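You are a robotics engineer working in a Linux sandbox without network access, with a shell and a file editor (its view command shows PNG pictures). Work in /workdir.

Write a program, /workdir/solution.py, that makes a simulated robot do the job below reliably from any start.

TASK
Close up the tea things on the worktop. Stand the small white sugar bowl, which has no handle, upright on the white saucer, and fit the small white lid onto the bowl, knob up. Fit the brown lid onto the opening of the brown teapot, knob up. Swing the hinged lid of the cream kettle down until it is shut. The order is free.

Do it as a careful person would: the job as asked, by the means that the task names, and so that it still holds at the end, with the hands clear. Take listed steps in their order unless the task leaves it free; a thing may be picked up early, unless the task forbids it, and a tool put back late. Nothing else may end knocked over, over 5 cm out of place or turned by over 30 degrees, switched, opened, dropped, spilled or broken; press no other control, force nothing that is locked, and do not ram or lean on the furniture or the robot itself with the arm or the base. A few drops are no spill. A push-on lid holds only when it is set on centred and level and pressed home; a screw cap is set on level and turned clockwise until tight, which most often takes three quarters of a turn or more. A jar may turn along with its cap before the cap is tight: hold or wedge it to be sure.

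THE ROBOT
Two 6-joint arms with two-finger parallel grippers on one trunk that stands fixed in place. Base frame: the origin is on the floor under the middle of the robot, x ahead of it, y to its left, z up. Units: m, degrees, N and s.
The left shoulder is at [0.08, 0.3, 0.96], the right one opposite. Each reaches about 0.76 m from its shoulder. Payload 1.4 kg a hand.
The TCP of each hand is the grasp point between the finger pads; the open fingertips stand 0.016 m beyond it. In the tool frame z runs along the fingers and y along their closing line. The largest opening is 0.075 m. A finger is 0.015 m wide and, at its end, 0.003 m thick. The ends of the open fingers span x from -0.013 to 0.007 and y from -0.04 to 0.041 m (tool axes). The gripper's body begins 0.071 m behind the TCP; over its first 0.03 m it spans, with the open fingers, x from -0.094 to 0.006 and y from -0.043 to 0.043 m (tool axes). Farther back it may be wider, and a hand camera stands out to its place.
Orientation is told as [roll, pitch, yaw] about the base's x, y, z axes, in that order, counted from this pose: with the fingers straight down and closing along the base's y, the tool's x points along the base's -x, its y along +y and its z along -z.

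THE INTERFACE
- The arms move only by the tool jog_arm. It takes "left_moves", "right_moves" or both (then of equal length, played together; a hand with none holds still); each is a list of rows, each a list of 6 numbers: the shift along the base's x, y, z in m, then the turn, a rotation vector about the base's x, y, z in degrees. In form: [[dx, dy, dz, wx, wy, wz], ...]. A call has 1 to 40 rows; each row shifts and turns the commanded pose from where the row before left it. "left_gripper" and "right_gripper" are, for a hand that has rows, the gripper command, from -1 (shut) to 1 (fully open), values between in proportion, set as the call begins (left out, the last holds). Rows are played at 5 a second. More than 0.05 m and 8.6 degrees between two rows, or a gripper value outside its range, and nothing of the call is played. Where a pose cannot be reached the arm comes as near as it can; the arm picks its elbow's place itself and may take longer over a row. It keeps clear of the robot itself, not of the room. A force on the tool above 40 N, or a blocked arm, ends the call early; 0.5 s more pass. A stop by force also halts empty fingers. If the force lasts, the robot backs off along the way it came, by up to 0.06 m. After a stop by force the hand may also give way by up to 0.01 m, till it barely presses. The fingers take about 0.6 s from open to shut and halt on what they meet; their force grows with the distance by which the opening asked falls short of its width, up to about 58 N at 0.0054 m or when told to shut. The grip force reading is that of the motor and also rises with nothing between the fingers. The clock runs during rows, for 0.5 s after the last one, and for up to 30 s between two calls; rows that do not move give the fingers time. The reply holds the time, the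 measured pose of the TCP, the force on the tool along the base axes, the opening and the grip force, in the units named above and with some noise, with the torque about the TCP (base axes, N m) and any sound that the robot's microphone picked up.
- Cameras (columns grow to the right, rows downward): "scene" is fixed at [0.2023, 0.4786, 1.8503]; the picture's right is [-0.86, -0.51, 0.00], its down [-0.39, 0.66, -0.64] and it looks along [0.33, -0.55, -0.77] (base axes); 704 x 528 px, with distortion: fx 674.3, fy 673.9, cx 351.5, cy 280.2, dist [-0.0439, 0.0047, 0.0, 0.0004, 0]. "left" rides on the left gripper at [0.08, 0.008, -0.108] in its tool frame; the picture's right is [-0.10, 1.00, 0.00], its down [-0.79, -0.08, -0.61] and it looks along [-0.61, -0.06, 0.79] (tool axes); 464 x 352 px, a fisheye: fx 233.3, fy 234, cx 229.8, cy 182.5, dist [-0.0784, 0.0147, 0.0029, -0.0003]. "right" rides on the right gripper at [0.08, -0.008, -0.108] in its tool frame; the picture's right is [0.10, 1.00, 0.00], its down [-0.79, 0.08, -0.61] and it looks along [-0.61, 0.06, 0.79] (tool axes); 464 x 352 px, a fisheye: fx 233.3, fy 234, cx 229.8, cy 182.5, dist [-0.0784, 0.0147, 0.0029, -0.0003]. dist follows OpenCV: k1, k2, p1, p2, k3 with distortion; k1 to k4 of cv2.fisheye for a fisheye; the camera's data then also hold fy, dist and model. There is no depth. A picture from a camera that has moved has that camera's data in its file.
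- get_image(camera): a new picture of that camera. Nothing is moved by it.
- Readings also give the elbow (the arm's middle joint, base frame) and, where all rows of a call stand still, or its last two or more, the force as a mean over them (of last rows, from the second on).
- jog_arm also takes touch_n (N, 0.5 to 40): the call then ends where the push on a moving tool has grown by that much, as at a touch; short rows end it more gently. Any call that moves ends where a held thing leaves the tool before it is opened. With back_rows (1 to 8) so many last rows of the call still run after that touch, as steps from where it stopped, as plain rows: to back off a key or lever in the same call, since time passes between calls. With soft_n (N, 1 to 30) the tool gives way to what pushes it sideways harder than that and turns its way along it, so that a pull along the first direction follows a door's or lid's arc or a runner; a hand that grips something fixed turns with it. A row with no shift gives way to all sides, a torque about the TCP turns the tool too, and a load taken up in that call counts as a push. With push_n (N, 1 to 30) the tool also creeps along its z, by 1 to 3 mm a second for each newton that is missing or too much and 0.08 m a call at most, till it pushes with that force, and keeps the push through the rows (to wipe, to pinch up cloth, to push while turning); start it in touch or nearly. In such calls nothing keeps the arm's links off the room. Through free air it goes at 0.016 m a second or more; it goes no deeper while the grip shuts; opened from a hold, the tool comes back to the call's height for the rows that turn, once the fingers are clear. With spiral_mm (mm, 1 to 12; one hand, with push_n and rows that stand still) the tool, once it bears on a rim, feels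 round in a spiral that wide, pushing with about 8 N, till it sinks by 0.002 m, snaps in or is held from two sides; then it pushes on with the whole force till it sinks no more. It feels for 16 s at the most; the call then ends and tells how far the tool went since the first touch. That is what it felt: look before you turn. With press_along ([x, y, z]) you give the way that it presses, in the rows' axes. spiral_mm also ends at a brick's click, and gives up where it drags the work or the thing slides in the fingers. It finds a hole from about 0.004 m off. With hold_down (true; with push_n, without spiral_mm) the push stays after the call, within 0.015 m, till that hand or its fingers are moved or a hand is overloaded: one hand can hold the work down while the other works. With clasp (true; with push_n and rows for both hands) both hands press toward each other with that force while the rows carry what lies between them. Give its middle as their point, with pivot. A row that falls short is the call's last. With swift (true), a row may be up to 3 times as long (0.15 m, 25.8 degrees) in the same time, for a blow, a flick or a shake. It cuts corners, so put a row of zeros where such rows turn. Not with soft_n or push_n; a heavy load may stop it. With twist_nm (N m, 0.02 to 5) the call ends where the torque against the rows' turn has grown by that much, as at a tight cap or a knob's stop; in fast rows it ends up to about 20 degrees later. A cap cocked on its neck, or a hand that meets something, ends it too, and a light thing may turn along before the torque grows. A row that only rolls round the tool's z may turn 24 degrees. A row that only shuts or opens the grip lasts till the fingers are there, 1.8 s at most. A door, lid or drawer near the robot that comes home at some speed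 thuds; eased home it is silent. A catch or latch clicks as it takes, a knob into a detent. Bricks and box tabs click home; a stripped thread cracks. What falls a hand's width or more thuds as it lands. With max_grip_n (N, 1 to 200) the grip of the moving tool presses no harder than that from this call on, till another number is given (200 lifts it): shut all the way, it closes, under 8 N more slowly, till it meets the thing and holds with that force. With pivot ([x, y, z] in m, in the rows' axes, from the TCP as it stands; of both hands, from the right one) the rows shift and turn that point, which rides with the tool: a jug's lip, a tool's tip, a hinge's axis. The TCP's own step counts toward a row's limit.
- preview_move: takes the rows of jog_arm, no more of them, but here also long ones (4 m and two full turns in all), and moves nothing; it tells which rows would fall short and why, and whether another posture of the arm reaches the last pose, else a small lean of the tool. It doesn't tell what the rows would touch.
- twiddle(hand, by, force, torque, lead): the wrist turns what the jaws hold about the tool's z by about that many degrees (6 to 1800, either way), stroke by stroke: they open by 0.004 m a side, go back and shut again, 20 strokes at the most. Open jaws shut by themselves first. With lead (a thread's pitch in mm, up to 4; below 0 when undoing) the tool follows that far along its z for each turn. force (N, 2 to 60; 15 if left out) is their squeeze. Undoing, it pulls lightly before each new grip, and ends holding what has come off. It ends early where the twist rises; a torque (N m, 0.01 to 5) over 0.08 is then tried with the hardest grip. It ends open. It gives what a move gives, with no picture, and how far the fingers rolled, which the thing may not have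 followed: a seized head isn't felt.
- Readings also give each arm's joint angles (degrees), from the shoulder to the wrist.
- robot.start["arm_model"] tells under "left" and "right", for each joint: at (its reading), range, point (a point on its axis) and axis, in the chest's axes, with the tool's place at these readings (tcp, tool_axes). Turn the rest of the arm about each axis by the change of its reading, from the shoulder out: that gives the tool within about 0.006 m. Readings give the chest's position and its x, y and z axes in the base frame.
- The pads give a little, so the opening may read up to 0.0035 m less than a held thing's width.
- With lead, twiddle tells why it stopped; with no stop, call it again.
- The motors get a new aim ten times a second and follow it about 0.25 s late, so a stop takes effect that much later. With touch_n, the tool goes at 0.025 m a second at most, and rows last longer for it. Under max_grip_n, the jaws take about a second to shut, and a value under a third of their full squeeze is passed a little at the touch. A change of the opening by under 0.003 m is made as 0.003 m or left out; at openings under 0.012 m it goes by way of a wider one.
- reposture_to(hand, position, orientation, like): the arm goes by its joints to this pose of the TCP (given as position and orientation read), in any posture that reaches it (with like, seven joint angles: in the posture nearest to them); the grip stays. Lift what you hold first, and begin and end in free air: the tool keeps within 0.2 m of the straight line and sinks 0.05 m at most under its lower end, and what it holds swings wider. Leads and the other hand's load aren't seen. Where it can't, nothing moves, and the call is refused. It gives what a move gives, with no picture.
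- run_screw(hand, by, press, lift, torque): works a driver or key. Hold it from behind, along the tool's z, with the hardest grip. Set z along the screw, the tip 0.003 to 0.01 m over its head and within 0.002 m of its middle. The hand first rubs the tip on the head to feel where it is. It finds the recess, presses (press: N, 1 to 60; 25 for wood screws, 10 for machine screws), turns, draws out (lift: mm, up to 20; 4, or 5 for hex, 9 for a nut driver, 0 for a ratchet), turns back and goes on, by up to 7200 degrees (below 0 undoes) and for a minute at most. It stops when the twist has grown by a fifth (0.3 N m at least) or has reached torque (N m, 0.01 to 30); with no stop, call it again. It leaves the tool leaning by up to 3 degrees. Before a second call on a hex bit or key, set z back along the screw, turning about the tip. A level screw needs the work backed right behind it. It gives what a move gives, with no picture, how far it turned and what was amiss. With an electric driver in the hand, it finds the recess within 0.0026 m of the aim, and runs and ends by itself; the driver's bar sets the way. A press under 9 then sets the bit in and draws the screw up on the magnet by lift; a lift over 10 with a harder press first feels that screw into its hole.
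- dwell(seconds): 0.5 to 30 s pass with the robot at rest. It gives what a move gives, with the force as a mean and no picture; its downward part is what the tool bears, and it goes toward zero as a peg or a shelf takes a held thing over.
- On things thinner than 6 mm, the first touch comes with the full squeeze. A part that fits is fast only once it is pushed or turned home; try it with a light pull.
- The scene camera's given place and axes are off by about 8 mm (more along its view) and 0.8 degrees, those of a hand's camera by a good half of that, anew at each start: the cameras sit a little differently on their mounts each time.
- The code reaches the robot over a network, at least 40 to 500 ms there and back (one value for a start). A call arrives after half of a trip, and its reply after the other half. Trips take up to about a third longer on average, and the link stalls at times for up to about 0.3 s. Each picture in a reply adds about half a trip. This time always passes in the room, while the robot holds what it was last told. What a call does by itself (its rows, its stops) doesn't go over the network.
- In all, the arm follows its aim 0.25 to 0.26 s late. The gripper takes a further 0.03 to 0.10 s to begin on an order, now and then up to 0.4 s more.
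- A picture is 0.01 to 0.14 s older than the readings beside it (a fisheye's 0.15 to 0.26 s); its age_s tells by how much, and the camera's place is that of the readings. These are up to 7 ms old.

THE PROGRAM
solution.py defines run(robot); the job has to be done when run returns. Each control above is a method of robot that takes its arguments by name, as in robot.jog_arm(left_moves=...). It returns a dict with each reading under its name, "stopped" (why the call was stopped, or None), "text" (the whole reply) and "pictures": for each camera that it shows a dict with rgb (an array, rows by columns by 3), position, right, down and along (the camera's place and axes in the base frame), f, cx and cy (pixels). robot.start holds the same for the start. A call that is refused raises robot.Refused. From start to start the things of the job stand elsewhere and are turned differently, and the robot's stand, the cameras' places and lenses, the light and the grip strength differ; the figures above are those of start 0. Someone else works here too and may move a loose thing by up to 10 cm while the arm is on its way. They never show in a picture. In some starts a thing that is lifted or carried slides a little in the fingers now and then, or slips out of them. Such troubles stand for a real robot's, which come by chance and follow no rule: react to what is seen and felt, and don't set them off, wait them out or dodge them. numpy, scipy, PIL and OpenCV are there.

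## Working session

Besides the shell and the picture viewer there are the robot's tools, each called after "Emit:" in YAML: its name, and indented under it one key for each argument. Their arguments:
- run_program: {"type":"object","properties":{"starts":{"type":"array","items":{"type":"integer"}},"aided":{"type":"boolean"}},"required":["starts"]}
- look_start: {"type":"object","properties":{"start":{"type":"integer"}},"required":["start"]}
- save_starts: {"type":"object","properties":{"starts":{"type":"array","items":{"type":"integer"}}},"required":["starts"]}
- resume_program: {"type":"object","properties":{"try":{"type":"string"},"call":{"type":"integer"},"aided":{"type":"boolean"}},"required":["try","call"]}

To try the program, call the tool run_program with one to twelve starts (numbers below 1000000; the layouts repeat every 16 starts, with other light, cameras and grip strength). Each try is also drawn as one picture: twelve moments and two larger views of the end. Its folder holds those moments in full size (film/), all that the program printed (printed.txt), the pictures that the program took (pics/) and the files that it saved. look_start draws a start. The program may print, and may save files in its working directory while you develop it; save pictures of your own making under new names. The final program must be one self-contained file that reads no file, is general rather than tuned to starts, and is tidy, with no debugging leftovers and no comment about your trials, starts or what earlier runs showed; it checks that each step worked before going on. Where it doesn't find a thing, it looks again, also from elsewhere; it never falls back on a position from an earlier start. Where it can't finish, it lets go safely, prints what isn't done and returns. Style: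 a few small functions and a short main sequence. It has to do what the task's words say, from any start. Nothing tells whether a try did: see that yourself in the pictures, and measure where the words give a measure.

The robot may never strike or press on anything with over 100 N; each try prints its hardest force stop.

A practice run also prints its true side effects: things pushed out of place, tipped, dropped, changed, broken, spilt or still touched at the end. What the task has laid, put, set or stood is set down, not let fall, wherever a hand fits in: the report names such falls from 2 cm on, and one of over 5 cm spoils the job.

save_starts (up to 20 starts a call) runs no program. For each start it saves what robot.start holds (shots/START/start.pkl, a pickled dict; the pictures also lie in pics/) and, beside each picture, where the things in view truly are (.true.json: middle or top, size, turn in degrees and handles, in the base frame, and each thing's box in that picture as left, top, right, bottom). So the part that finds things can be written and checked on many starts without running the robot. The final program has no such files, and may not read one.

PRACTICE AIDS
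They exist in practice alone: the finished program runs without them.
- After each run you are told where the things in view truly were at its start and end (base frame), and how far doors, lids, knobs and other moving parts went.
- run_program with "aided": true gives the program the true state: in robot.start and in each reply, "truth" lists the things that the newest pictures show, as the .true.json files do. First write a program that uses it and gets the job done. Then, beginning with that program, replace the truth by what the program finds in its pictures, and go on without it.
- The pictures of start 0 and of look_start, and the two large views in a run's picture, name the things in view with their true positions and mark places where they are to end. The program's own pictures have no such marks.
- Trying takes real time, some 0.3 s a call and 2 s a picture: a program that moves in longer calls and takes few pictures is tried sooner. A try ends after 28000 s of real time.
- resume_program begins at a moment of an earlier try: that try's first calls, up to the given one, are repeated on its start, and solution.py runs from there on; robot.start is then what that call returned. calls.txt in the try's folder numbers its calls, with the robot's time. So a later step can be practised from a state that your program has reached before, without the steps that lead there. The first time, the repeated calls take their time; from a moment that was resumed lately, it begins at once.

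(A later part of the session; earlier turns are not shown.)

```bash
cd /workdir && cat p4_job.py; ls
```

```text
class Workplace:
    """The two hands and the cameras, and the ways to look for things with them."""

    def __init__(self, robot):
        self.robot, self.latched = robot, False
        self.world = World({side: Arm(robot.start, side) for side in SIDES})
        self.hands = [Hand(robot, self.world, side) for side in SIDES]

    def look(self, hand=None, target=None):
        """Take a picture with a hand's camera, or with the scene's, and learn from it."""
        if hand:
            view = hand.view()
        else:
            view = View("scene", self.robot.get_image(camera="scene")["pictures"]["scene"])
        self.world.prepare(view)
        view.seen = self.world.observe(view, target)
        return view

    def sees(self, hand, name):
        return name in self.look(hand, name).seen

    def survey(self):
        """Check on everything from above and through the hands' cameras, and find what is lost."""
        world, views = self.world, [self.look()]
        if not world.known:
            for name in CLEAREST_FIRST[:-1]:
                world.search(views, name)
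        for number, witnesses in enumerate((2, 2, 1)):
            for hand in self.hands:
                hand.travel(overview(hand, number))
                views.insert(-1, self.look(hand))
                hand.travel(rest(hand))
            if number == 0:
                world.known &= set().union(*(view.seen for view in views))
            # The kettle's lid is easily mistaken till it has been seen from the higher places.
            for name in CLEAREST_FIRST:
                if name not in world.known and (number or name != KETTLE_LID):
                    world.search(views, name, witnesses)
            if world.known == set(CLEAREST_FIRST):
                break

    def follow(self, hand, name):
        """Look at a thing; if it is not where it was, find it again nearby."""
        if not self.sees(hand, name):
            nearby = [tile for tile in WORKTOP_TILES if miss(tile, self.world.place(name))[0] < 0.2]
            if not self.world.search([self.look(hand), self.look()], name, places=nearby):
                raise Setback(f"lost sight of the {name}")


def attempt(action, *arguments, **options):
    """Run a part of the job; tells whether it went as planned."""
    try:
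        action(*arguments, **options)
    except (Setback, np.linalg.LinAlgError) as reason:
        print(f"Setback in {action.__name__}: {reason}")
        return False
    return True


def rest(hand):
    *place, pitch = REST[hand.side]
    return hand.arm.pointing_at(place, pitch * DEG)


def overview(hand, number=0):
    *place, pitch = OVERVIEWS[hand.side][number]
    return hand.arm.pointing_at(place, pitch * DEG)


def close_in(hand, goal, point, stages, all_well):
    """Bring a point of the tool to its goal by stages, looking after every move.

    A stage is a distance still to go and how far the point may be off there, sideways and in
    height. Returns False as soon as a look shows that something is amiss.
    """
    for distance, sideways, upward in stages:
        for number in range(12):
            hand.nudge(goal(distance))
            if not all_well():
                return False
            off, high = miss(apply(hand.pose(), point()), apply(goal(distance), point()))
            if max(off / sideways, abs(high) / upward) < max(1, number / 5):
                break
        else:
            raise Setback("the hand does not get to its goal")
    return True


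def grip_point(world, hand, name, pose):
    """Where to pinch a thing in a pose: a lid's knob, or the freer side of the bowl's rim."""
    radius, height = PINCH[name]
    sideways = turn(hand.arm.heading(world.place(name)) * UP)[:, 1]
    room = [min((np.linalg.norm(world.place(name) + sign * radius * sideways - world.place(other))
                 for other in world.known & {KETTLE, TEAPOT}), default=1) for sign in (1, -1)]
    radius *= 1 if room[0] > room[1] else -1
    middle = apply(pose, height * UP)
    heading = hand.arm.heading(middle) + np.arcsin(radius / miss(middle, hand.arm.points[0])[0])
    return middle + radius * turn(heading * UP)[:, 1]


def carrying_pitch(world, hand, name):
    """The least forward pitch of the fingers with which a hand gets a thing to its seat."""
    ends = [grip_point(world, hand, name, pose) for pose in (world.pose(name), frame(world.seat(name)))]
    top = max(end[2] for end in ends) + HOVER
    return hand.arm.least_pitch(*ends, *(np.r_[end[:2], top] for end in ends))


def gripping(world, hand, name, pitch):
    """Tool pose that has the pads at a thing's grip point."""
    place = grip_point(world, hand, name, world.pose(name))
    return hand.arm.pointing_at(place, min(pitch, FLATTEST)) @ frame(-PAD)


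def awkwardness(world, hand, name):
    """Ranks the hands for a thing: by reach, by room for the camera, by pitch and by distance."""
    pitch = carrying_pitch(world, hand, name)
    camera = (gripping(world, hand, name, pitch) @ hand.arm.mount)[:3, 3]
    cramped = any(np.all(miss(camera, world.place(other)) < np.r_[RADIUS[other], HEIGHT[other]] + 0.03)
                  for other in world.known - {name, KETTLE_LID})
    return pitch > FLATTEST, cramped, pitch, np.linalg.norm(hand.arm.points[0] - world.place(name))


def come_down_on(shop, hand, name):
    """Bring the open fingers round a thing; if it is moved meanwhile, back off and return False."""
    world, pitch = shop.world, carrying_pitch(shop.world, hand, name)
    if pitch > FLATTEST + 14 * DEG:
        raise Setback(f"the {name} or its place is out of reach")

    def above(height):
        return raised(gripping(world, hand, name, pitch), height)

    def in_place():
        return shop.sees(hand, name)

    entry = above(HOVER) @ frame(-0.035 * UP)
    hand.travel(entry)
    stages = [(0.035, 0.006, 0.01), (0.018, 0.004, 0.006), (0.006, 0.003, 0.006), (0, 0.002, 0.002)]
    if in_place() and close_in(hand, above, lambda: PAD, stages, in_place):
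        return True
    hand.travel(entry)
    return False


def pick_up(shop, hand, name):
    """Take hold of a thing, following it if it is moved on the way."""
    hand.travel(overview(hand))
    shop.look(hand, name)
    hand.grip(0.032 if name == BOWL else 0.045)
    for _ in range(4):
        if come_down_on(shop, hand, name):
            break
        shop.follow(hand, name)
    else:
        raise Setback(f"the {name} keeps moving")
    hand.grip(0)
    hand.trail = [hand.pose()]
    shop.world.assume_held(name, hand.side, hand.pose())
    check_hold(shop, hand)


def check_hold(shop, hand, target=None):
    """See that the load is still between the fingers, and how; tells whether the target shows."""
    if hand.opening < 0.002:
        raise Setback("there is nothing between the fingers")
    return target in shop.look(hand, target).seen


def foot(hand):
    """Where the held thing's foot is."""
    return apply(hand.pose(), hand.world.place(hand.load))


def holding_at(hand, place):
    """Tool pose that has the held thing upright at a place, or as nearly so as the arm can."""
    held = hand.world.pose(hand.load)
    up = held[:3, 2]
    ahead = unit(UP - up[2] * up)
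    axes = level = np.array([ahead, np.cross(up, ahead), up])
    for _ in range(3):
        axes = turn(hand.arm.heading(place - axes @ held[:3, 3]) * UP) @ level
    for extra in np.radians(range(12)):
        tipped = turn(-extra * axes[:, 1]) @ axes
        pose = frame(place - tipped @ held[:3, 3], tipped)
        if hand.arm.reaches(pose, elbow=30 * DEG):
            break
    return pose


def carry(shop, hand, place):
    """Lift the held thing clear of what lies on its way, and take it over a place."""
    world, name, start = shop.world, hand.load, foot(hand)
    way = np.linspace(start, place, 20)
    tops = [world.place(other)[2] + HEIGHT[other] + 0.022
            for other in set(PROFILE) - {name, KETTLE, KETTLE_LID}
            if any(miss(point, world.place(other))[0] < RADIUS[name] + RADIUS[other] + 0.01
                   for point in way)]
    level = max(place[2] + HOVER, *tops, WORKTOP_HEIGHT + 0.045)
    for goal in ([*start[:2], level], [*place[:2], level]):
        hand.travel(holding_at(hand, np.array(goal)), step=0.012)
        hand.trail.append(hand.goal)
        check_hold(shop, hand)


def lower_onto_seat(shop, hand, name):
    """Lower the held thing, centring it on the way; tells whether it has come to sit."""
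    world, base = shop.world, SEAT[name][0]

    def above(height):
        return holding_at(hand, world.seat(name) + height * UP)

    def all_well():
        return check_hold(shop, hand, base)

    stages = [(0.028, 0.003, 0.01), (0.016, 0.0025 if name == BOWL else 0.0013, 0.005)]
    if not (all_well() and close_in(hand, above, lambda: world.place(name), stages, all_well)):
        return False
    for _ in range(3):
        hand.nudge(above(-0.003))
        all_well()
        off, high = miss(foot(hand), world.seat(name))
        if high < 0.0025:
            return off < PLAY[name]
    return False


def set_down(shop, hand, name):
    """Take the held thing to its seat, and let go only once it sits there."""
    for _ in range(4):
        carry(shop, hand, shop.world.seat(name))
        if lower_onto_seat(shop, hand, name):
            return let_go(shop, hand)
        hand.travel(hand.trail[-1], step=0.012)
        shop.follow(hand, SEAT[name][0])
    raise Setback(f"the {name} would not sit")


def let_go(shop, hand):
    """Open the fingers, draw them back and see how the thing has come to rest."""
    name, place = hand.load, foot(hand)
    hand.grip(hand.opening + 0.02)
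    shop.world.assume_standing(name, place, 0.003)
    for distance in (0.035, 0.03):
        hand.travel(hand.pose() @ frame(-distance * UP), step=0.008)
        shop.look(hand, name)


def put_on(shop, name):
    """Put a loose thing on its seat, with the hand that gets at both places best."""
    hand = min(shop.hands, key=lambda hand: awkwardness(shop.world, hand, name))
    pick_up(shop, hand, name)
    set_down(shop, hand, name)


def tip_kettle_lid(shop, hand):
    """Sweep the side of the shut fingers along the lid's arc, till it drops onto its catch."""
    world = shop.world

    def beside(angle, gap, back=0.0):
        lid = world.kettle_lid_pose(world.value(KETTLE_LID)[0], angle)
        near = np.sign(lid[:3, 1] @ (hand.arm.points[0] - lid[:3, 3]))
        place = apply(lid, np.array([-0.018, near * (0.046 + back), 0.011 + gap]))
        return hand.arm.pointing_at(place, hand.arm.least_pitch(place))

    for back in (0.14, 0.06):
        hand.travel(beside(world.value(KETTLE_LID)[1], 0.025, back))
        if not shop.look(hand, KETTLE_LID).seen & {KETTLE, KETTLE_LID}:
            raise Setback("the kettle is not where it was")
    hand.grip(0)
    bearing, angle = world.value(KETTLE_LID)
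    hand.travel(beside(angle, 0.025))
    hand.travel(*(beside(part, 0.003) for part in np.linspace(angle, 15 * DEG, 7)), step=0.008)
    hand.travel(beside(15 * DEG, 0.01, 0.06), step=0.015)
    world.assume(KETTLE_LID, [bearing, 3 * DEG], [2 * DEG, 2 * DEG])


def latch_kettle_lid(shop, hand):
    """Take the lid by its knob, so that the fingers cannot slide off, and press till it clicks."""
    world = shop.world

    def knob():
        return apply(world.pose(KETTLE_LID), KNOB_FOOT + KNOB_HEIGHT * UP)

    def at_knob(distance):
        pose = hand.arm.pointing_at(knob(), pitch) @ frame(-PAD - distance * UP)
        return raised(pose, min(0.02, distance / 3))

    pitch = hand.arm.least_pitch(knob()) - 2 * DEG
    hand.grip(0.05)
    hand.travel(at_knob(0.08))
    if not shop.sees(hand, KETTLE_LID):
        raise Setback("the kettle's lid has not come down")
    stages = [(0.04, 0.01, 0.01), (0.018, 0.005, 0.005)]
    close_in(hand, at_knob, lambda: PAD, stages, lambda: shop.look(hand))
    # Closer still, the kettle's rim hides the lid from the camera, so the joints' readings guide alone.
    close_in(hand, at_knob, lambda: PAD, [(0, 0.004, 0.004)], lambda: True)
    hand.grip(0)
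    joints = hand.joints
    for force in (8, 11, 14, 18, 23, 30, 37, 45):
        if hand.opening > 0.015 and not hand.heard_click:
            hand.press_down(joints, force)
    shop.latched = hand.heard_click
    hand.grip(0.05)
    hand.travel(at_knob(0.03), at_knob(0.08), step=0.01)
    world.assume(KETTLE_LID, [world.value(KETTLE_LID)[0], 0 if shop.latched else 2 * DEG], 2 * DEG)
    if not shop.latched:
        raise Setback("the kettle's lid has not clicked")


def shut_kettle(shop, lid):
    """Shut the lid with the hand on the side of its hinge."""
    bearing, angle = shop.world.value(lid)
    hand = max(shop.hands, key=lambda hand: turn(bearing * UP)[:, 0] @ hand.arm.points[0])
    hand.heard_click = False
    hand.travel(overview(hand))
    if angle > 12 * DEG:
        tip_kettle_lid(shop, hand)
    latch_kettle_lid(shop, hand)


def rise(hand):
    """From wherever it starts, take a hand up to its resting place."""
    x, y, z = hand.pose()[:3, 3]
    if z < 1.0:
        hand.travel(hand.arm.pointing_at(np.array([x - 0.03, y, 1.03]), 20 * DEG))
    hand.travel(rest(hand))


def withdraw(shop, hand):
    """Set what a hand still holds back where it came from, and take the hand out of the way."""
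    if hand.load and hand.opening > 0.002:
        for goal in (*hand.trail[::-1], raised(hand.trail[0], -0.003)):
            attempt(hand.travel, goal, step=0.01)
        let_go(shop, hand)
    if name := hand.load:
        shop.world.assume_standing(name, foot(hand), 0.03)
        shop.world.known.discard(name)
    if np.linalg.norm((hand.pose() - rest(hand))[:3, 3]) > 0.04:
        hand.grip(max(hand.opening, 0.03))
        back = hand.pose() @ frame(-0.03 * UP)
        hand.travel(back, raised(back, max(0, 1.06 - back[2, 3])), overview(hand), rest(hand))
        hand.grip(FULL_OPENING)


def is_found(world, name):
    """Whether both a lid or the bowl and the thing that it goes on are known."""
    return {name, KETTLE if name == KETTLE_LID else SEAT[name][0]} <= world.known


def is_done(shop, name):
    """Whether the kettle's lid is latched, or a loose thing rests level and centred on its seat."""
    world = shop.world
    if name == KETTLE_LID:
        return shop.latched and world.value(name)[1] < 6 * DEG
    if name in world.held or not is_found(world, name):
        return False
    off, high = miss(world.place(name), world.seat(name))
    tilt = np.arccos(min(1, world.pose(name)[:3, 2] @ world.pose(SEAT[name][0])[:3, 2]))
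    return off < PLAY[name] and abs(high) + RADIUS[name] * tilt < 0.0045


def next_step(shop, tries_left):
    """The first thing that is still to be done and can be tried now, if any."""
    return next((name for name, left in tries_left.items()
                 if left and is_found(shop.world, name) and not is_done(shop, name)
                 and (name != WHITE_LID or is_done(shop, BOWL))), None)


def run(robot):
    shop = Workplace(robot)
    tries_left = dict.fromkeys((KETTLE_LID, BROWN_LID, BOWL, WHITE_LID), 6)
    for hand in shop.hands:
        attempt(rise, hand)
    attempt(shop.survey)
    while name := next_step(shop, tries_left):
        tries_left[name] -= 1
        if not attempt(shut_kettle if name == KETTLE_LID else put_on, shop, name):
            shop.world.known.discard(name)
        for hand in shop.hands:
            attempt(withdraw, shop, hand)
        attempt(shop.survey)
    not_done = [name for name in tries_left if not is_done(shop, name)]
    print("Not done: " + ", ".join(not_done) if not_done else "All done.")
P.pkl
__pycache__
build.sh
cal_f.py
cams.pkl
cams2.pkl
cams4.pkl
dev.py
ends.py
final_v1.py.txt
fit1.py
fit2.py
fit3.py
fit4.py
fit5.py
fit6.py
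inject.py
inject2.py
kin.py
off.py
p1_shapes.py
p2_see.bak
p2_see.py
p3_hand.py
p4_job.py
pics
replay.pkl
replay.py
runs
scenes.pkl
shots
show.py
show2.py
sm.sh
sol_dev_backup.py
solution.py
start0
t1.py
t10.py
t11.py
t12.py
t13.py
t14.py
t15.py
t16.py
t17.py
t18.py
t19.py
t2.py
t20.py
t21.py
t22.py
t23.py
t24.py
t25.py
t26.py
t27.py
t28.py
t29.py
t3.py
t30.py
t31.py
t32.py
t33.py
t34.py
t35.py
t36.py
t37.py
t38.py
t4.py
t5.py
t6.py
t7.py
t8.py
t9.py
tr.sh
v
vis.py
```

```bash
cd /workdir && cat > sheet.py <<'EOF'
import sys, cv2, numpy as np, glob, os
d=sys.argv[1]; lo,hi=int(sys.argv[2]),int(sys.argv[3]); out=sys.argv[4]
fs=[f for f in sorted(glob.glob(d+'/pics/*.png')) if lo<=int(os.path.basename(f)[:3])<=hi]
ims=[]
for f in fs:
    im=cv2.resize(cv2.imread(f),(464,352))
    cv2.putText(im,os.path.basename(f)[:-4],(5,20),0,0.6,(0,255,255),2)
    ims.append(im)
while len(ims)%4: ims.append(np.zeros_like(ims[0]))
cv2.imwrite(out,np.vstack([np.hstack(ims[i:i+4]) for i in range(0,len(ims),4)]))
EOF
python sheet.py runs/033_start1023 117 156 v/a.png; python sheet.py runs/033_start1023 159 203 v/b.png
```

```text
(no output)
```

View /workdir/v/a.png

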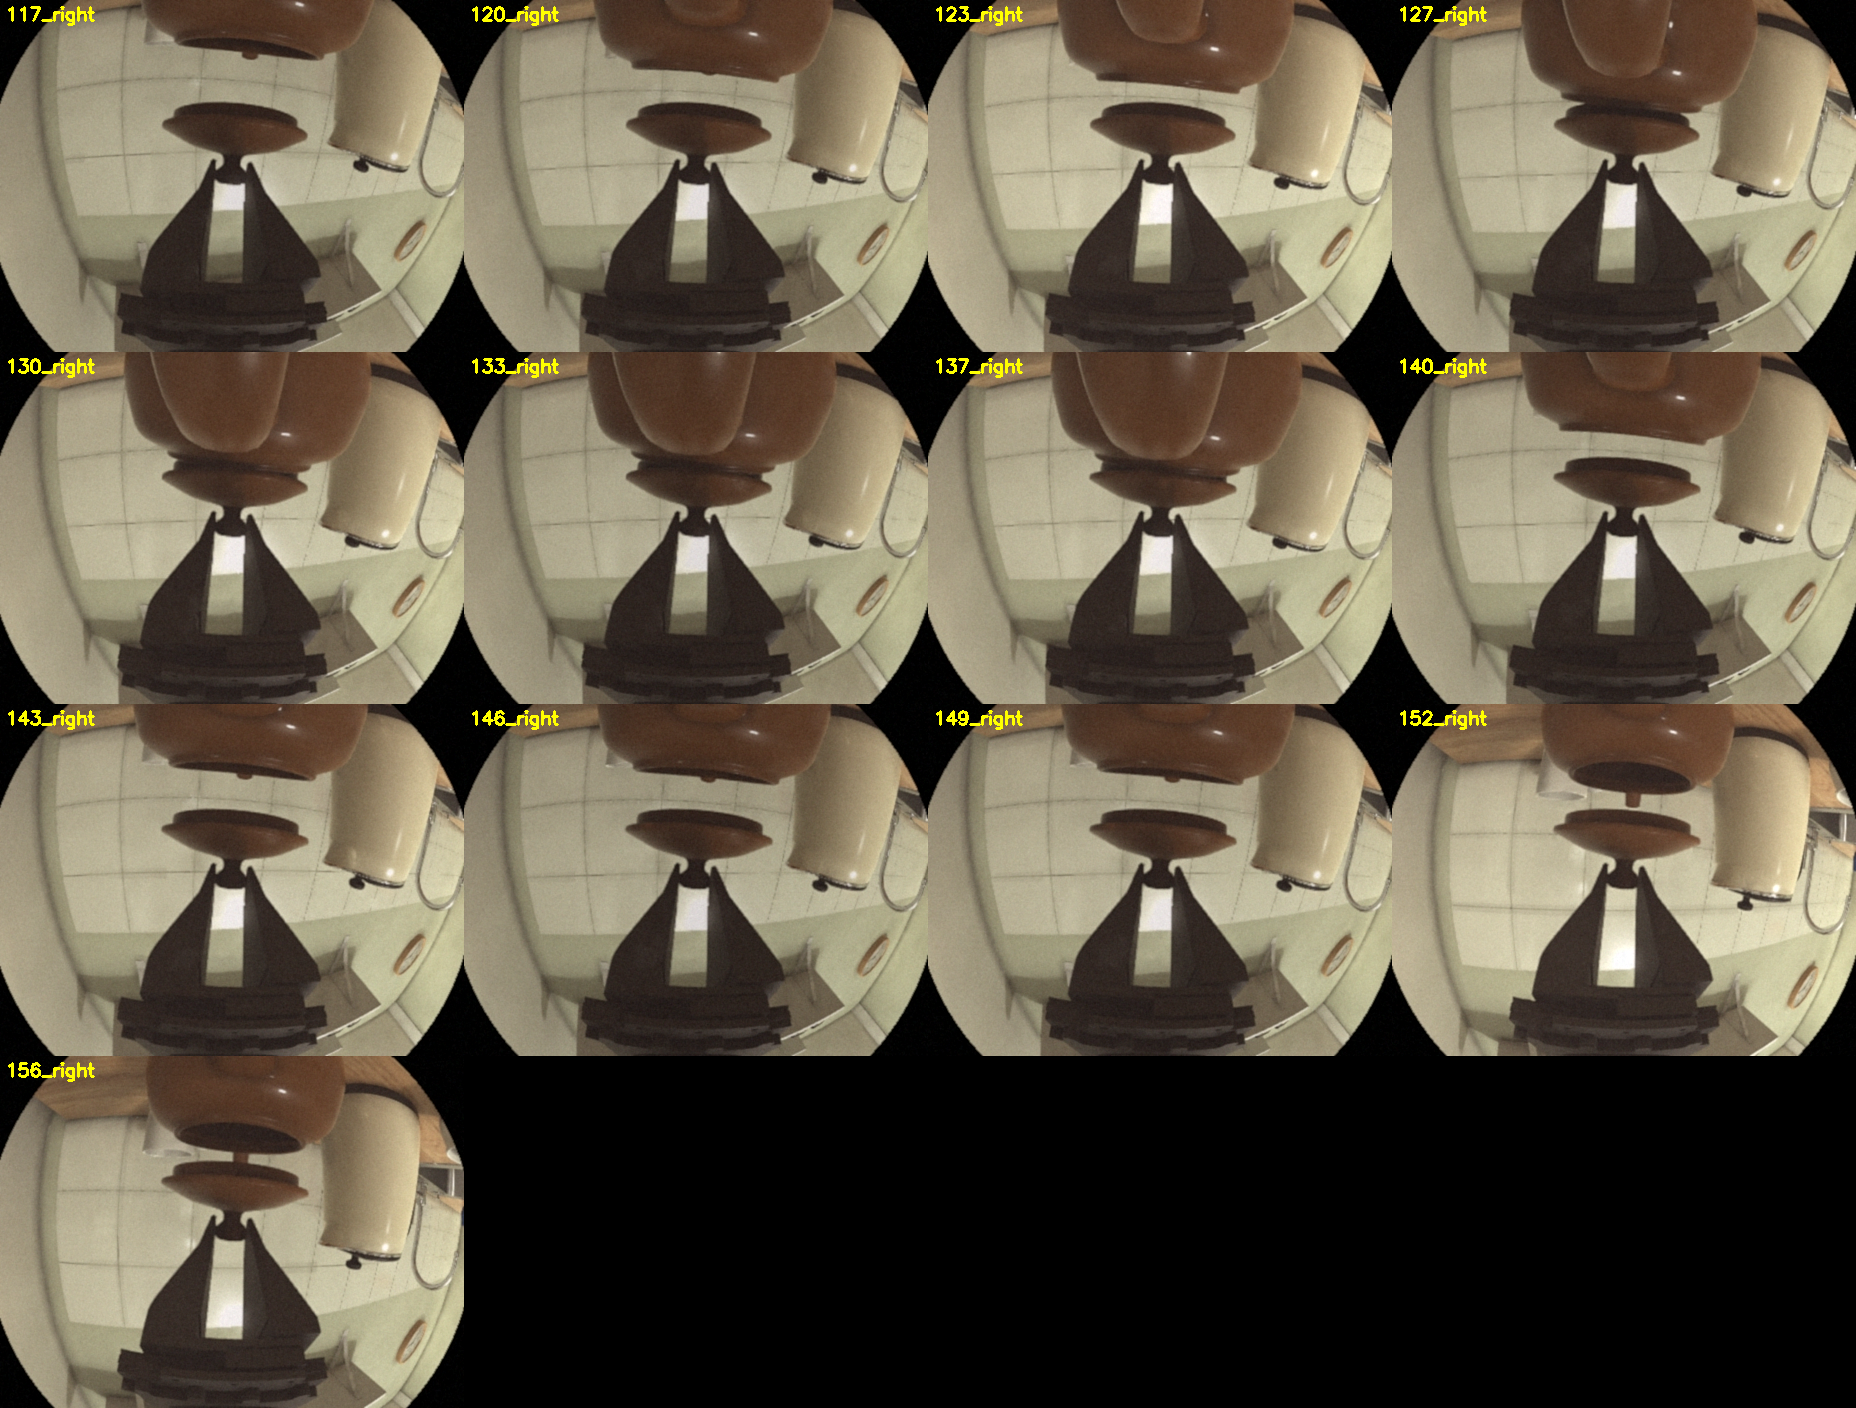

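View /workdir/v/b.png

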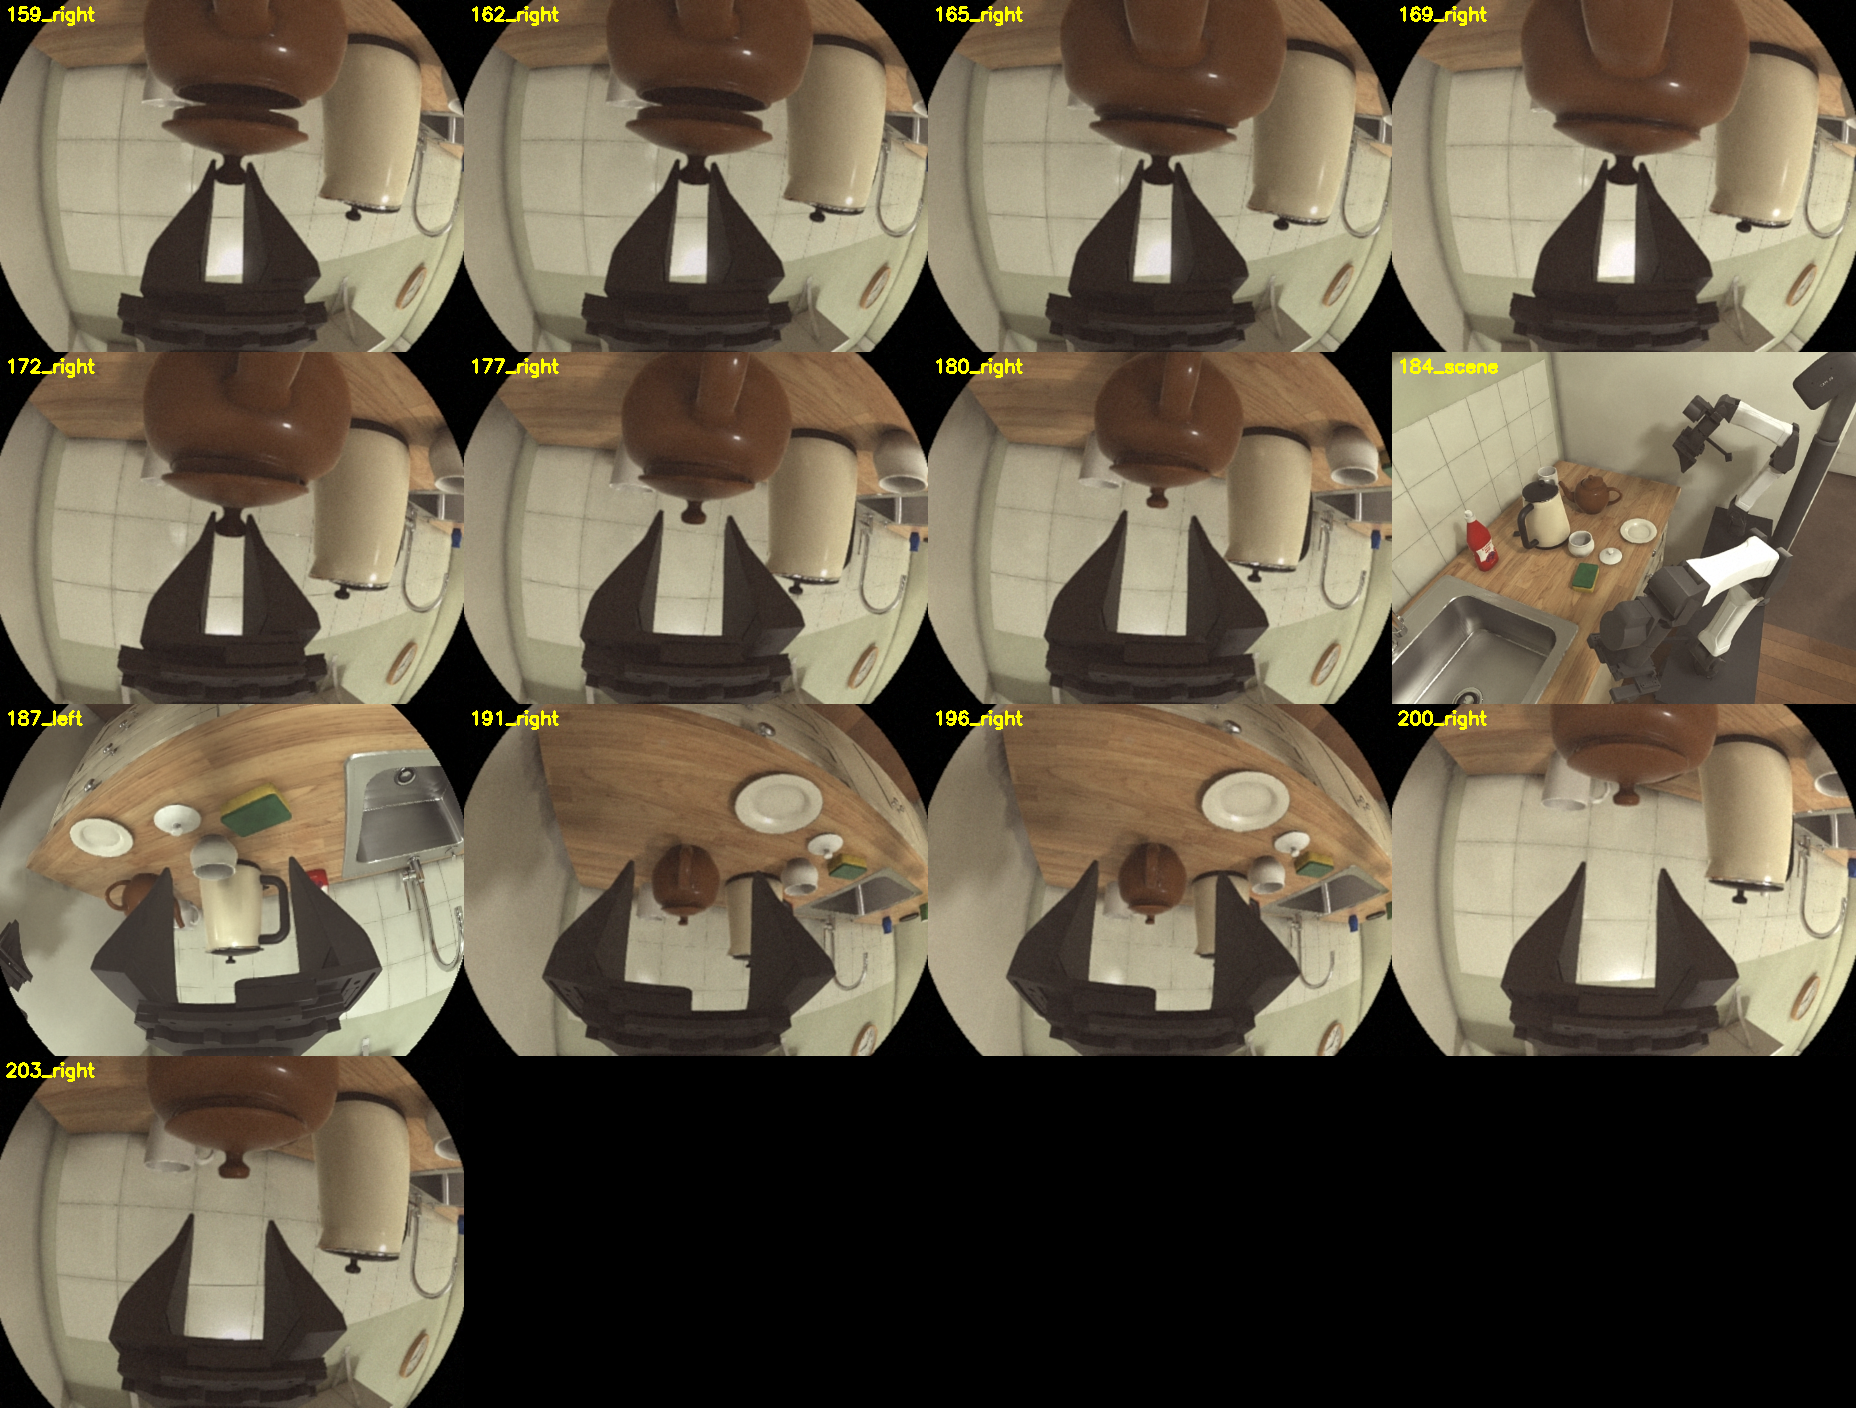

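```bash
cd /workdir; cat build.sh; cat dev.py; cat replay.py | head -80
```

```text
#!/bin/bash
cd /workdir
if [ "$1" = dev ]; then cat p1_shapes.py p2_see.py p3_hand.py p4_job.py dev.py > solution.py
else cat p1_shapes.py p2_see.py p3_hand.py p4_job.py | grep -v '# DEV$' > solution.py; fi
python -m py_compile solution.py


# ---- development hooks (not part of the final program) ----
import pickle, traceback, time, sys
np.set_printoptions(precision=1, suppress=True, linewidth=200)
_TN = {'sugar bowl': BOWL, 'saucer': SAUCER, 'sugar bowl lid': WHITE_LID, 'teapot lid': BROWN_LID, 'teapot': TEAPOT}
_HALF = {BOWL: .0323, SAUCER: .0087, WHITE_LID: .018, BROWN_LID: .020, TEAPOT: .059}
_LOG, _MOVES, _F, _S = [], [], open('trace.txt', 'w'), {'n': 0, 'truth': [], 'pics': 0, 'T': {}}
def _say(*a): print(*a, file=_F, flush=True)
def _who():
    return '<'.join([f.name for f in traceback.extract_stack()[::-1] if f.filename.endswith('solution.py') and not f.name.startswith(('_', '<')) and f.name not in ('jog', 'move', 'run', 'look', 'close_in', 'all_well', 'sees', 'check_hold', 'attempt', 'put_on', 'shut_kettle')][:2])
def _foot(t):
    n = _TN[t['name']]; p = np.array(t['centre']) - _HALF[n] * UP
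    return p + (.003 * turn(t['yaw'] * DEG * UP)[:, 0] if n == TEAPOT else 0)
class _Robot:
    def __init__(self, robot): self.r, self.start, self.Refused = robot, robot.start, robot.Refused
    def __getattr__(self, name):
        def _call(**k):
            r = getattr(self.r, name)(**k); _S['n'] += 1
            if name == 'get_image':
                _S['truth'] = r.get('truth', []); _S['pics'] += 1
                for t in _S['truth']:
                    if t['name'] in _TN:
                        n = _TN[t['name']]; o = _S['T'].get(n); _S['T'][n] = t
                        if o and n not in _S['W'].held and (np.linalg.norm(np.subtract(o['centre'], t['centre'])) > .006 or abs(o['tilt'] - t['tilt']) > 6): _say('   TRUE-MOVED', n, o['centre'], '->', t['centre'], 'tilt', t['tilt'])
            elif name != 'preview_move':
                s = 'left' if 'left_moves' in k else 'right' if 'right_moves' in k else k.get('hand', 'left'); extra = [l for l in r['text'].split('\n') if not l.startswith(('left_', 'right_', 'chest', 'time_s', 'left joints', 'right joints', 'stops so far'))]
                _say(f"#{_S['n']} t{r['time_s']:.0f} {s[0]} {_who()} p", (np.array(r[s + '_position']) * 1000).round().astype(int), 'o', np.array(r[s + '_orientation']).round().astype(int), f"w{r[s + '_gripper_width'] * 1000:.1f}", r['stopped'] or '', *extra)
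            return r
        return _call
def _rel(W, n, P):
    T = _S['T']; b = SEAT[n][0]
    return [n, 'to seat', (P[:3, 3] - W.seat(n)) * 1000, 'tilt', P[:2, 2] / DEG,
            *(['TRUE', ((_foot(T[n]) - _foot(T[b]) - SEAT[n][1] * UP) * 1000).round().astype(int), T[n]['tilt']] if n in T and b in T else [])]
_look = Workplace.look
def _look2(self, hand=None, target=None):
    _S['W'] = W = self.world; before = dict(state0=W.state.copy(), spread0=W.spread.copy()); view = _look(self, hand, target)
    _say(f"   look{len(_LOG)} {view.camera[0]}", *[f"{n[:3] if n != KETTLE_LID else 'kl'}{'+' if n in view.seen else '-'}{v[0] * 100:.0f},{v[1] * 100:.0f}" + (f">{v[2] * 100:.0f}" if v[2] is not None else '') for n, v in W.notes.items() if v and v[0]],
         *([f'klid {W.value(KETTLE_LID) / DEG}', [t['now'] for t in _S['truth'] if t['name'] == 'kettle lid']] if 'kettle' in _who() else []), *([f'miss {(hand.pose() - hand.goal)[:3, 3] * 1000} c{hand.creep * 1000:.1f}'] if hand else []), 'SAGGED' * W.sagged)
    for n in W.held:
        if hand and W.held[n][0] == hand.side: _say('      held', *_rel(W, n, hand.pose() @ W.pose(n)), 'inhand', W.value(n)[:3] * 1000, W.value(n)[3:] / DEG)
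    _LOG.append(dict(camera=view.camera, picture=view.picture, joints=view.joints, opening=view.opening, state=W.state.copy(), spread=W.spread.copy(), known=set(W.known), held=dict(W.held), seen=view.seen, truth=_S['truth'], who=_who(), target=target, wood=dict(W.wood), **before))
    return view
Workplace.look = _look2
_search = World.search
def _search2(self, views, name, *a, **k):
    r = _search(self, views, name, *a, **k)
    _say('   SEARCH', len(views), name, r, [((a * 100).round().astype(int).tolist(), (c * (1000 if name != KETTLE_LID else 1 / DEG)).round().astype(int).tolist()) for a, c in sorted(self.tried, key=lambda n: -n[0].sum())[:4]]); return r
World.search = _search2
_move = Hand.move
def _move2(self, goals, step, lag=None):
    q0 = self.joints; _move(self, goals, step, lag)
    _MOVES.append(dict(side=self.side, q0=q0, q=self.joints, cmd=self.aim, lag=self.lag, step=step, n=len(goals), held=[n for n in self.world.held if self.world.held[n][0] == self.side], who=_who()))
Hand.move = _move2
_letgo = let_go
def let_go(shop, hand):
    name = hand.load; _letgo(shop, hand); _say('   LEFT', *_rel(shop.world, name, shop.world.pose(name)))
_survey = Workplace.survey
def _survey2(self, *a):
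    _survey(self, *a); W = self.world; _say('   SURVEYED done:', [n for n in (KETTLE_LID, *SEAT) if is_done(self, n)], 'unknown:', set(PROFILE) - W.known)
Workplace.survey = _survey2; _survey2.__name__ = 'survey'
_init = Setback.__init__
def _init2(self, *a): _say('!! SETBACK', *a, _who()); _init(self, *a)
Setback.__init__ = _init2
_run = run
def run(robot):
    t0 = time.process_time()
    try: _run(_Robot(robot))
    except Exception: _say(traceback.format_exc()); print(traceback.format_exc()[-300:])
    for n in SEAT: _say('FINAL', *_rel(_S['W'], n, _S['W'].pose(n)))
    pickle.dump((robot.start, _LOG), open('log.pkl', 'wb')); pickle.dump(_MOVES, open('moves.pkl', 'wb')); print('pics', _S['pics'], 'cpu', round(time.process_time() - t0))
# replay.py RUNS... : redo the perception on logged looks; per-look errors against the truth
exec(open('off.py').read())
import os
from multiprocessing import Pool
HALF={BOWL:.0323,SAUCER:.0088,WHITE_LID:.018,BROWN_LID:.020,TEAPOT:.0593}
def tfoot(t,up=UP):
    n=TN[t['name']]; return np.array(t['centre'])-HALF[n]*up+(.003*turn(t['yaw']*DEG*UP)[:,0] if n==TEAPOT else 0)
def replay(run):
    st,L,W=load_log(run); O=World(W.arms); out=[]; tool={}; prev=None; recs=[]; views=[]
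    for i,e in enumerate(L):
        v=View(e['camera'],e['picture'],e['joints'],e['opening'])
        if v.camera in SIDES: tool[v.camera]=(v.joints,v.pose@inverse(W.arms[v.camera].mount))
        O.state,O.held=e['state0'],e['held']
        for n in PROFILE:
            sl=W.slots[n]
            if n in e['held'] and n not in W.held: s=e['held'][n][0]; W.assume_held(n,s,W.true_pose(s,*tool[s]))
            elif n not in e['held'] and n in W.held:
                s=W.held[n][0]; W.assume_standing(n,O.place(n)+(W.place(SEAT[n][0])-O.place(SEAT[n][0])),.003)
            elif n==KETTLE_LID and n in e['known'] and n in W.known and abs(e['state0'][sl]-prev['state'][sl])[1]>1.5*DEG: W.assume(n,[W.value(n)[0],e['state0'][sl][1]],[2*DEG,2*DEG])
        for n in CLEAREST_FIRST:
            sl=W.slots[n]
            if n==KETTLE_LID and 'kettle' in e['who'] and n not in W.known and not W.search(views[-5:],n,2): print(run,i,'klid',W.tried); W.assume(n,e['state0'][sl],3*DEG); W.known.add(n)
            if n not in e['known']: W.known.discard(n)
            elif n==KETTLE_LID and n not in W.known: W.search(views[-5:],n,2) or print(run,i,'kettle lid not found')
            elif n!=KETTLE_LID and n not in W.held and n not in prev['held'] and (n not in W.known or np.abs(e['state0'][sl]-prev['state'][sl])[:3].max()>.008):
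                places=WORKTOP_TILES
                if not W.search(views[-3:],n): print(run,i,n,'not found',W.tried)
        W.prepare(v); seen=W.observe(v,e.get('target')); prev=e; views.append(v)
        T={TN[t['name']]:t for t in e['truth'] if t['name'] in TN}; rec=dict(run=run,i=i,who=e['who'],cam=v.camera,notes=dict(W.notes),seen=seen,err={},held=list(W.held))
        for n,(b,h) in SEAT.items():
            if n in T and b in T and {n,b}<=W.known and (n not in W.held or W.held[n][0]==v.camera) and b not in W.held:
                Pz=W.true_pose(v.camera,*tool[v.camera])@W.pose(n) if n in W.held else W.pose(n)
                true=tfoot(T[n],Pz[:3,2] if T[n]['tilt'] else UP)-tfoot(T[b])-h*UP
                rec['err'][n]=(true*1000,(Pz[:3,3]-W.seat(n)-true)*1000,np.degrees(np.arccos(min(1,Pz[2,2]))),T[n]['tilt'],W.value(n).copy() if n in W.held else None)
        rec['klid']=(W.value(KETTLE_LID)/DEG,[t['now'] for t in e['truth'] if t['name']=='kettle lid'])
        rec['kerr']=[(W.place(KETTLE)-W.place(BOWL)-np.r_[t['pivot'][:2],.91]+[0,HINGE_RADIUS,0]+tfoot(T[BOWL]))*1000 for t in e['truth'] if t['name']=='kettle lid' and BOWL in T and BOWL not in W.held and {BOWL,KETTLE}<=W.known]
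        rec['abs']=(W.place(TEAPOT)-tfoot(T[TEAPOT]))[:2]*1000 if TEAPOT in T and TEAPOT in W.known else None
        recs.append(rec); e.update(state=W.state.copy(),spread=W.spread.copy(),held2=dict(W.held),seen=seen) if 0 else None
        rec.update(state=W.state.copy(),spread=W.spread.copy(),hold=dict(W.held))
    return recs
if __name__=='__main__':
    runs=[os.path.basename(r) for p in sys.argv[1:] for r in sorted(glob.glob(f'runs/{p}*'))]
    with Pool(2) as pool: R=pool.map(replay,runs)
    pickle.dump(dict(zip(runs,R)),open('replay.pkl','wb'))
    np.set_printoptions(precision=1)
    for n in SEAT:
        for label,f in (('held near',lambda r,t:n in r['held'] and np.linalg.norm(t)<40),('seated',lambda r,t:n not in r['held'] and np.linalg.norm(t)<8)):
            E=[(*r['err'][n][1],r['err'][n][2]-r['err'][n][3],r['run'][:3]+r['run'][9:],r['i']) for recs in R for r in recs if n in r['err'] and f(r,r['err'][n][0])]
            if E and label=='seated': Z=np.array([(r['err'][n][0]+r['err'][n][1])[2] for recs in R for r in recs if n in r['err'] and f(r,r['err'][n][0])]); print('   est height',Z.mean().round(1),Z.min().round(1),Z.max().round(1))
            if E: A=np.array([e[:4] for e in E]); w=np.abs(A).max(1).argmax(); print(n,label,len(E),'mean',A.mean(0),'sd',A.std(0),'worst',A[w],E[w][4:])
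    K=[r for recs in R for r in recs if 'kettle' in r['who'] and r['notes'].get(KETTLE_LID)]
    print('kettle step: lid seen',np.mean([KETTLE_LID in r['seen'] for r in K]).round(2),'kettle seen',np.mean([KETTLE in r['seen'] for r in K]).round(2),'angle err',np.round([max([abs(r['klid'][0][1]-r['klid'][1][0]) for r in recs if 'kettle' in r['who'] and r['klid'][1]]) for recs in R],1))
    print('kettle err at 3rd look',[[r['kerr'][0][:2].round().tolist() for r in recs[2:] if r['kerr']][:1] for recs in R])
    A=[v for recs in R for r in recs for v in r['notes'].values() if v and v[0]>.2]; print('mean quality',np.mean([max(v[1],v[2] or 0) for v in A]).round(4),'shifted',sum(v[2] is not None and v[2]>max(v[1]+.1,.6) for v in A),'of',len(A))
    print('abs drift',[np.max([np.linalg.norm(r['abs']) for r in recs[3:] if r['abs'] is not None]).round() for recs in R])
```

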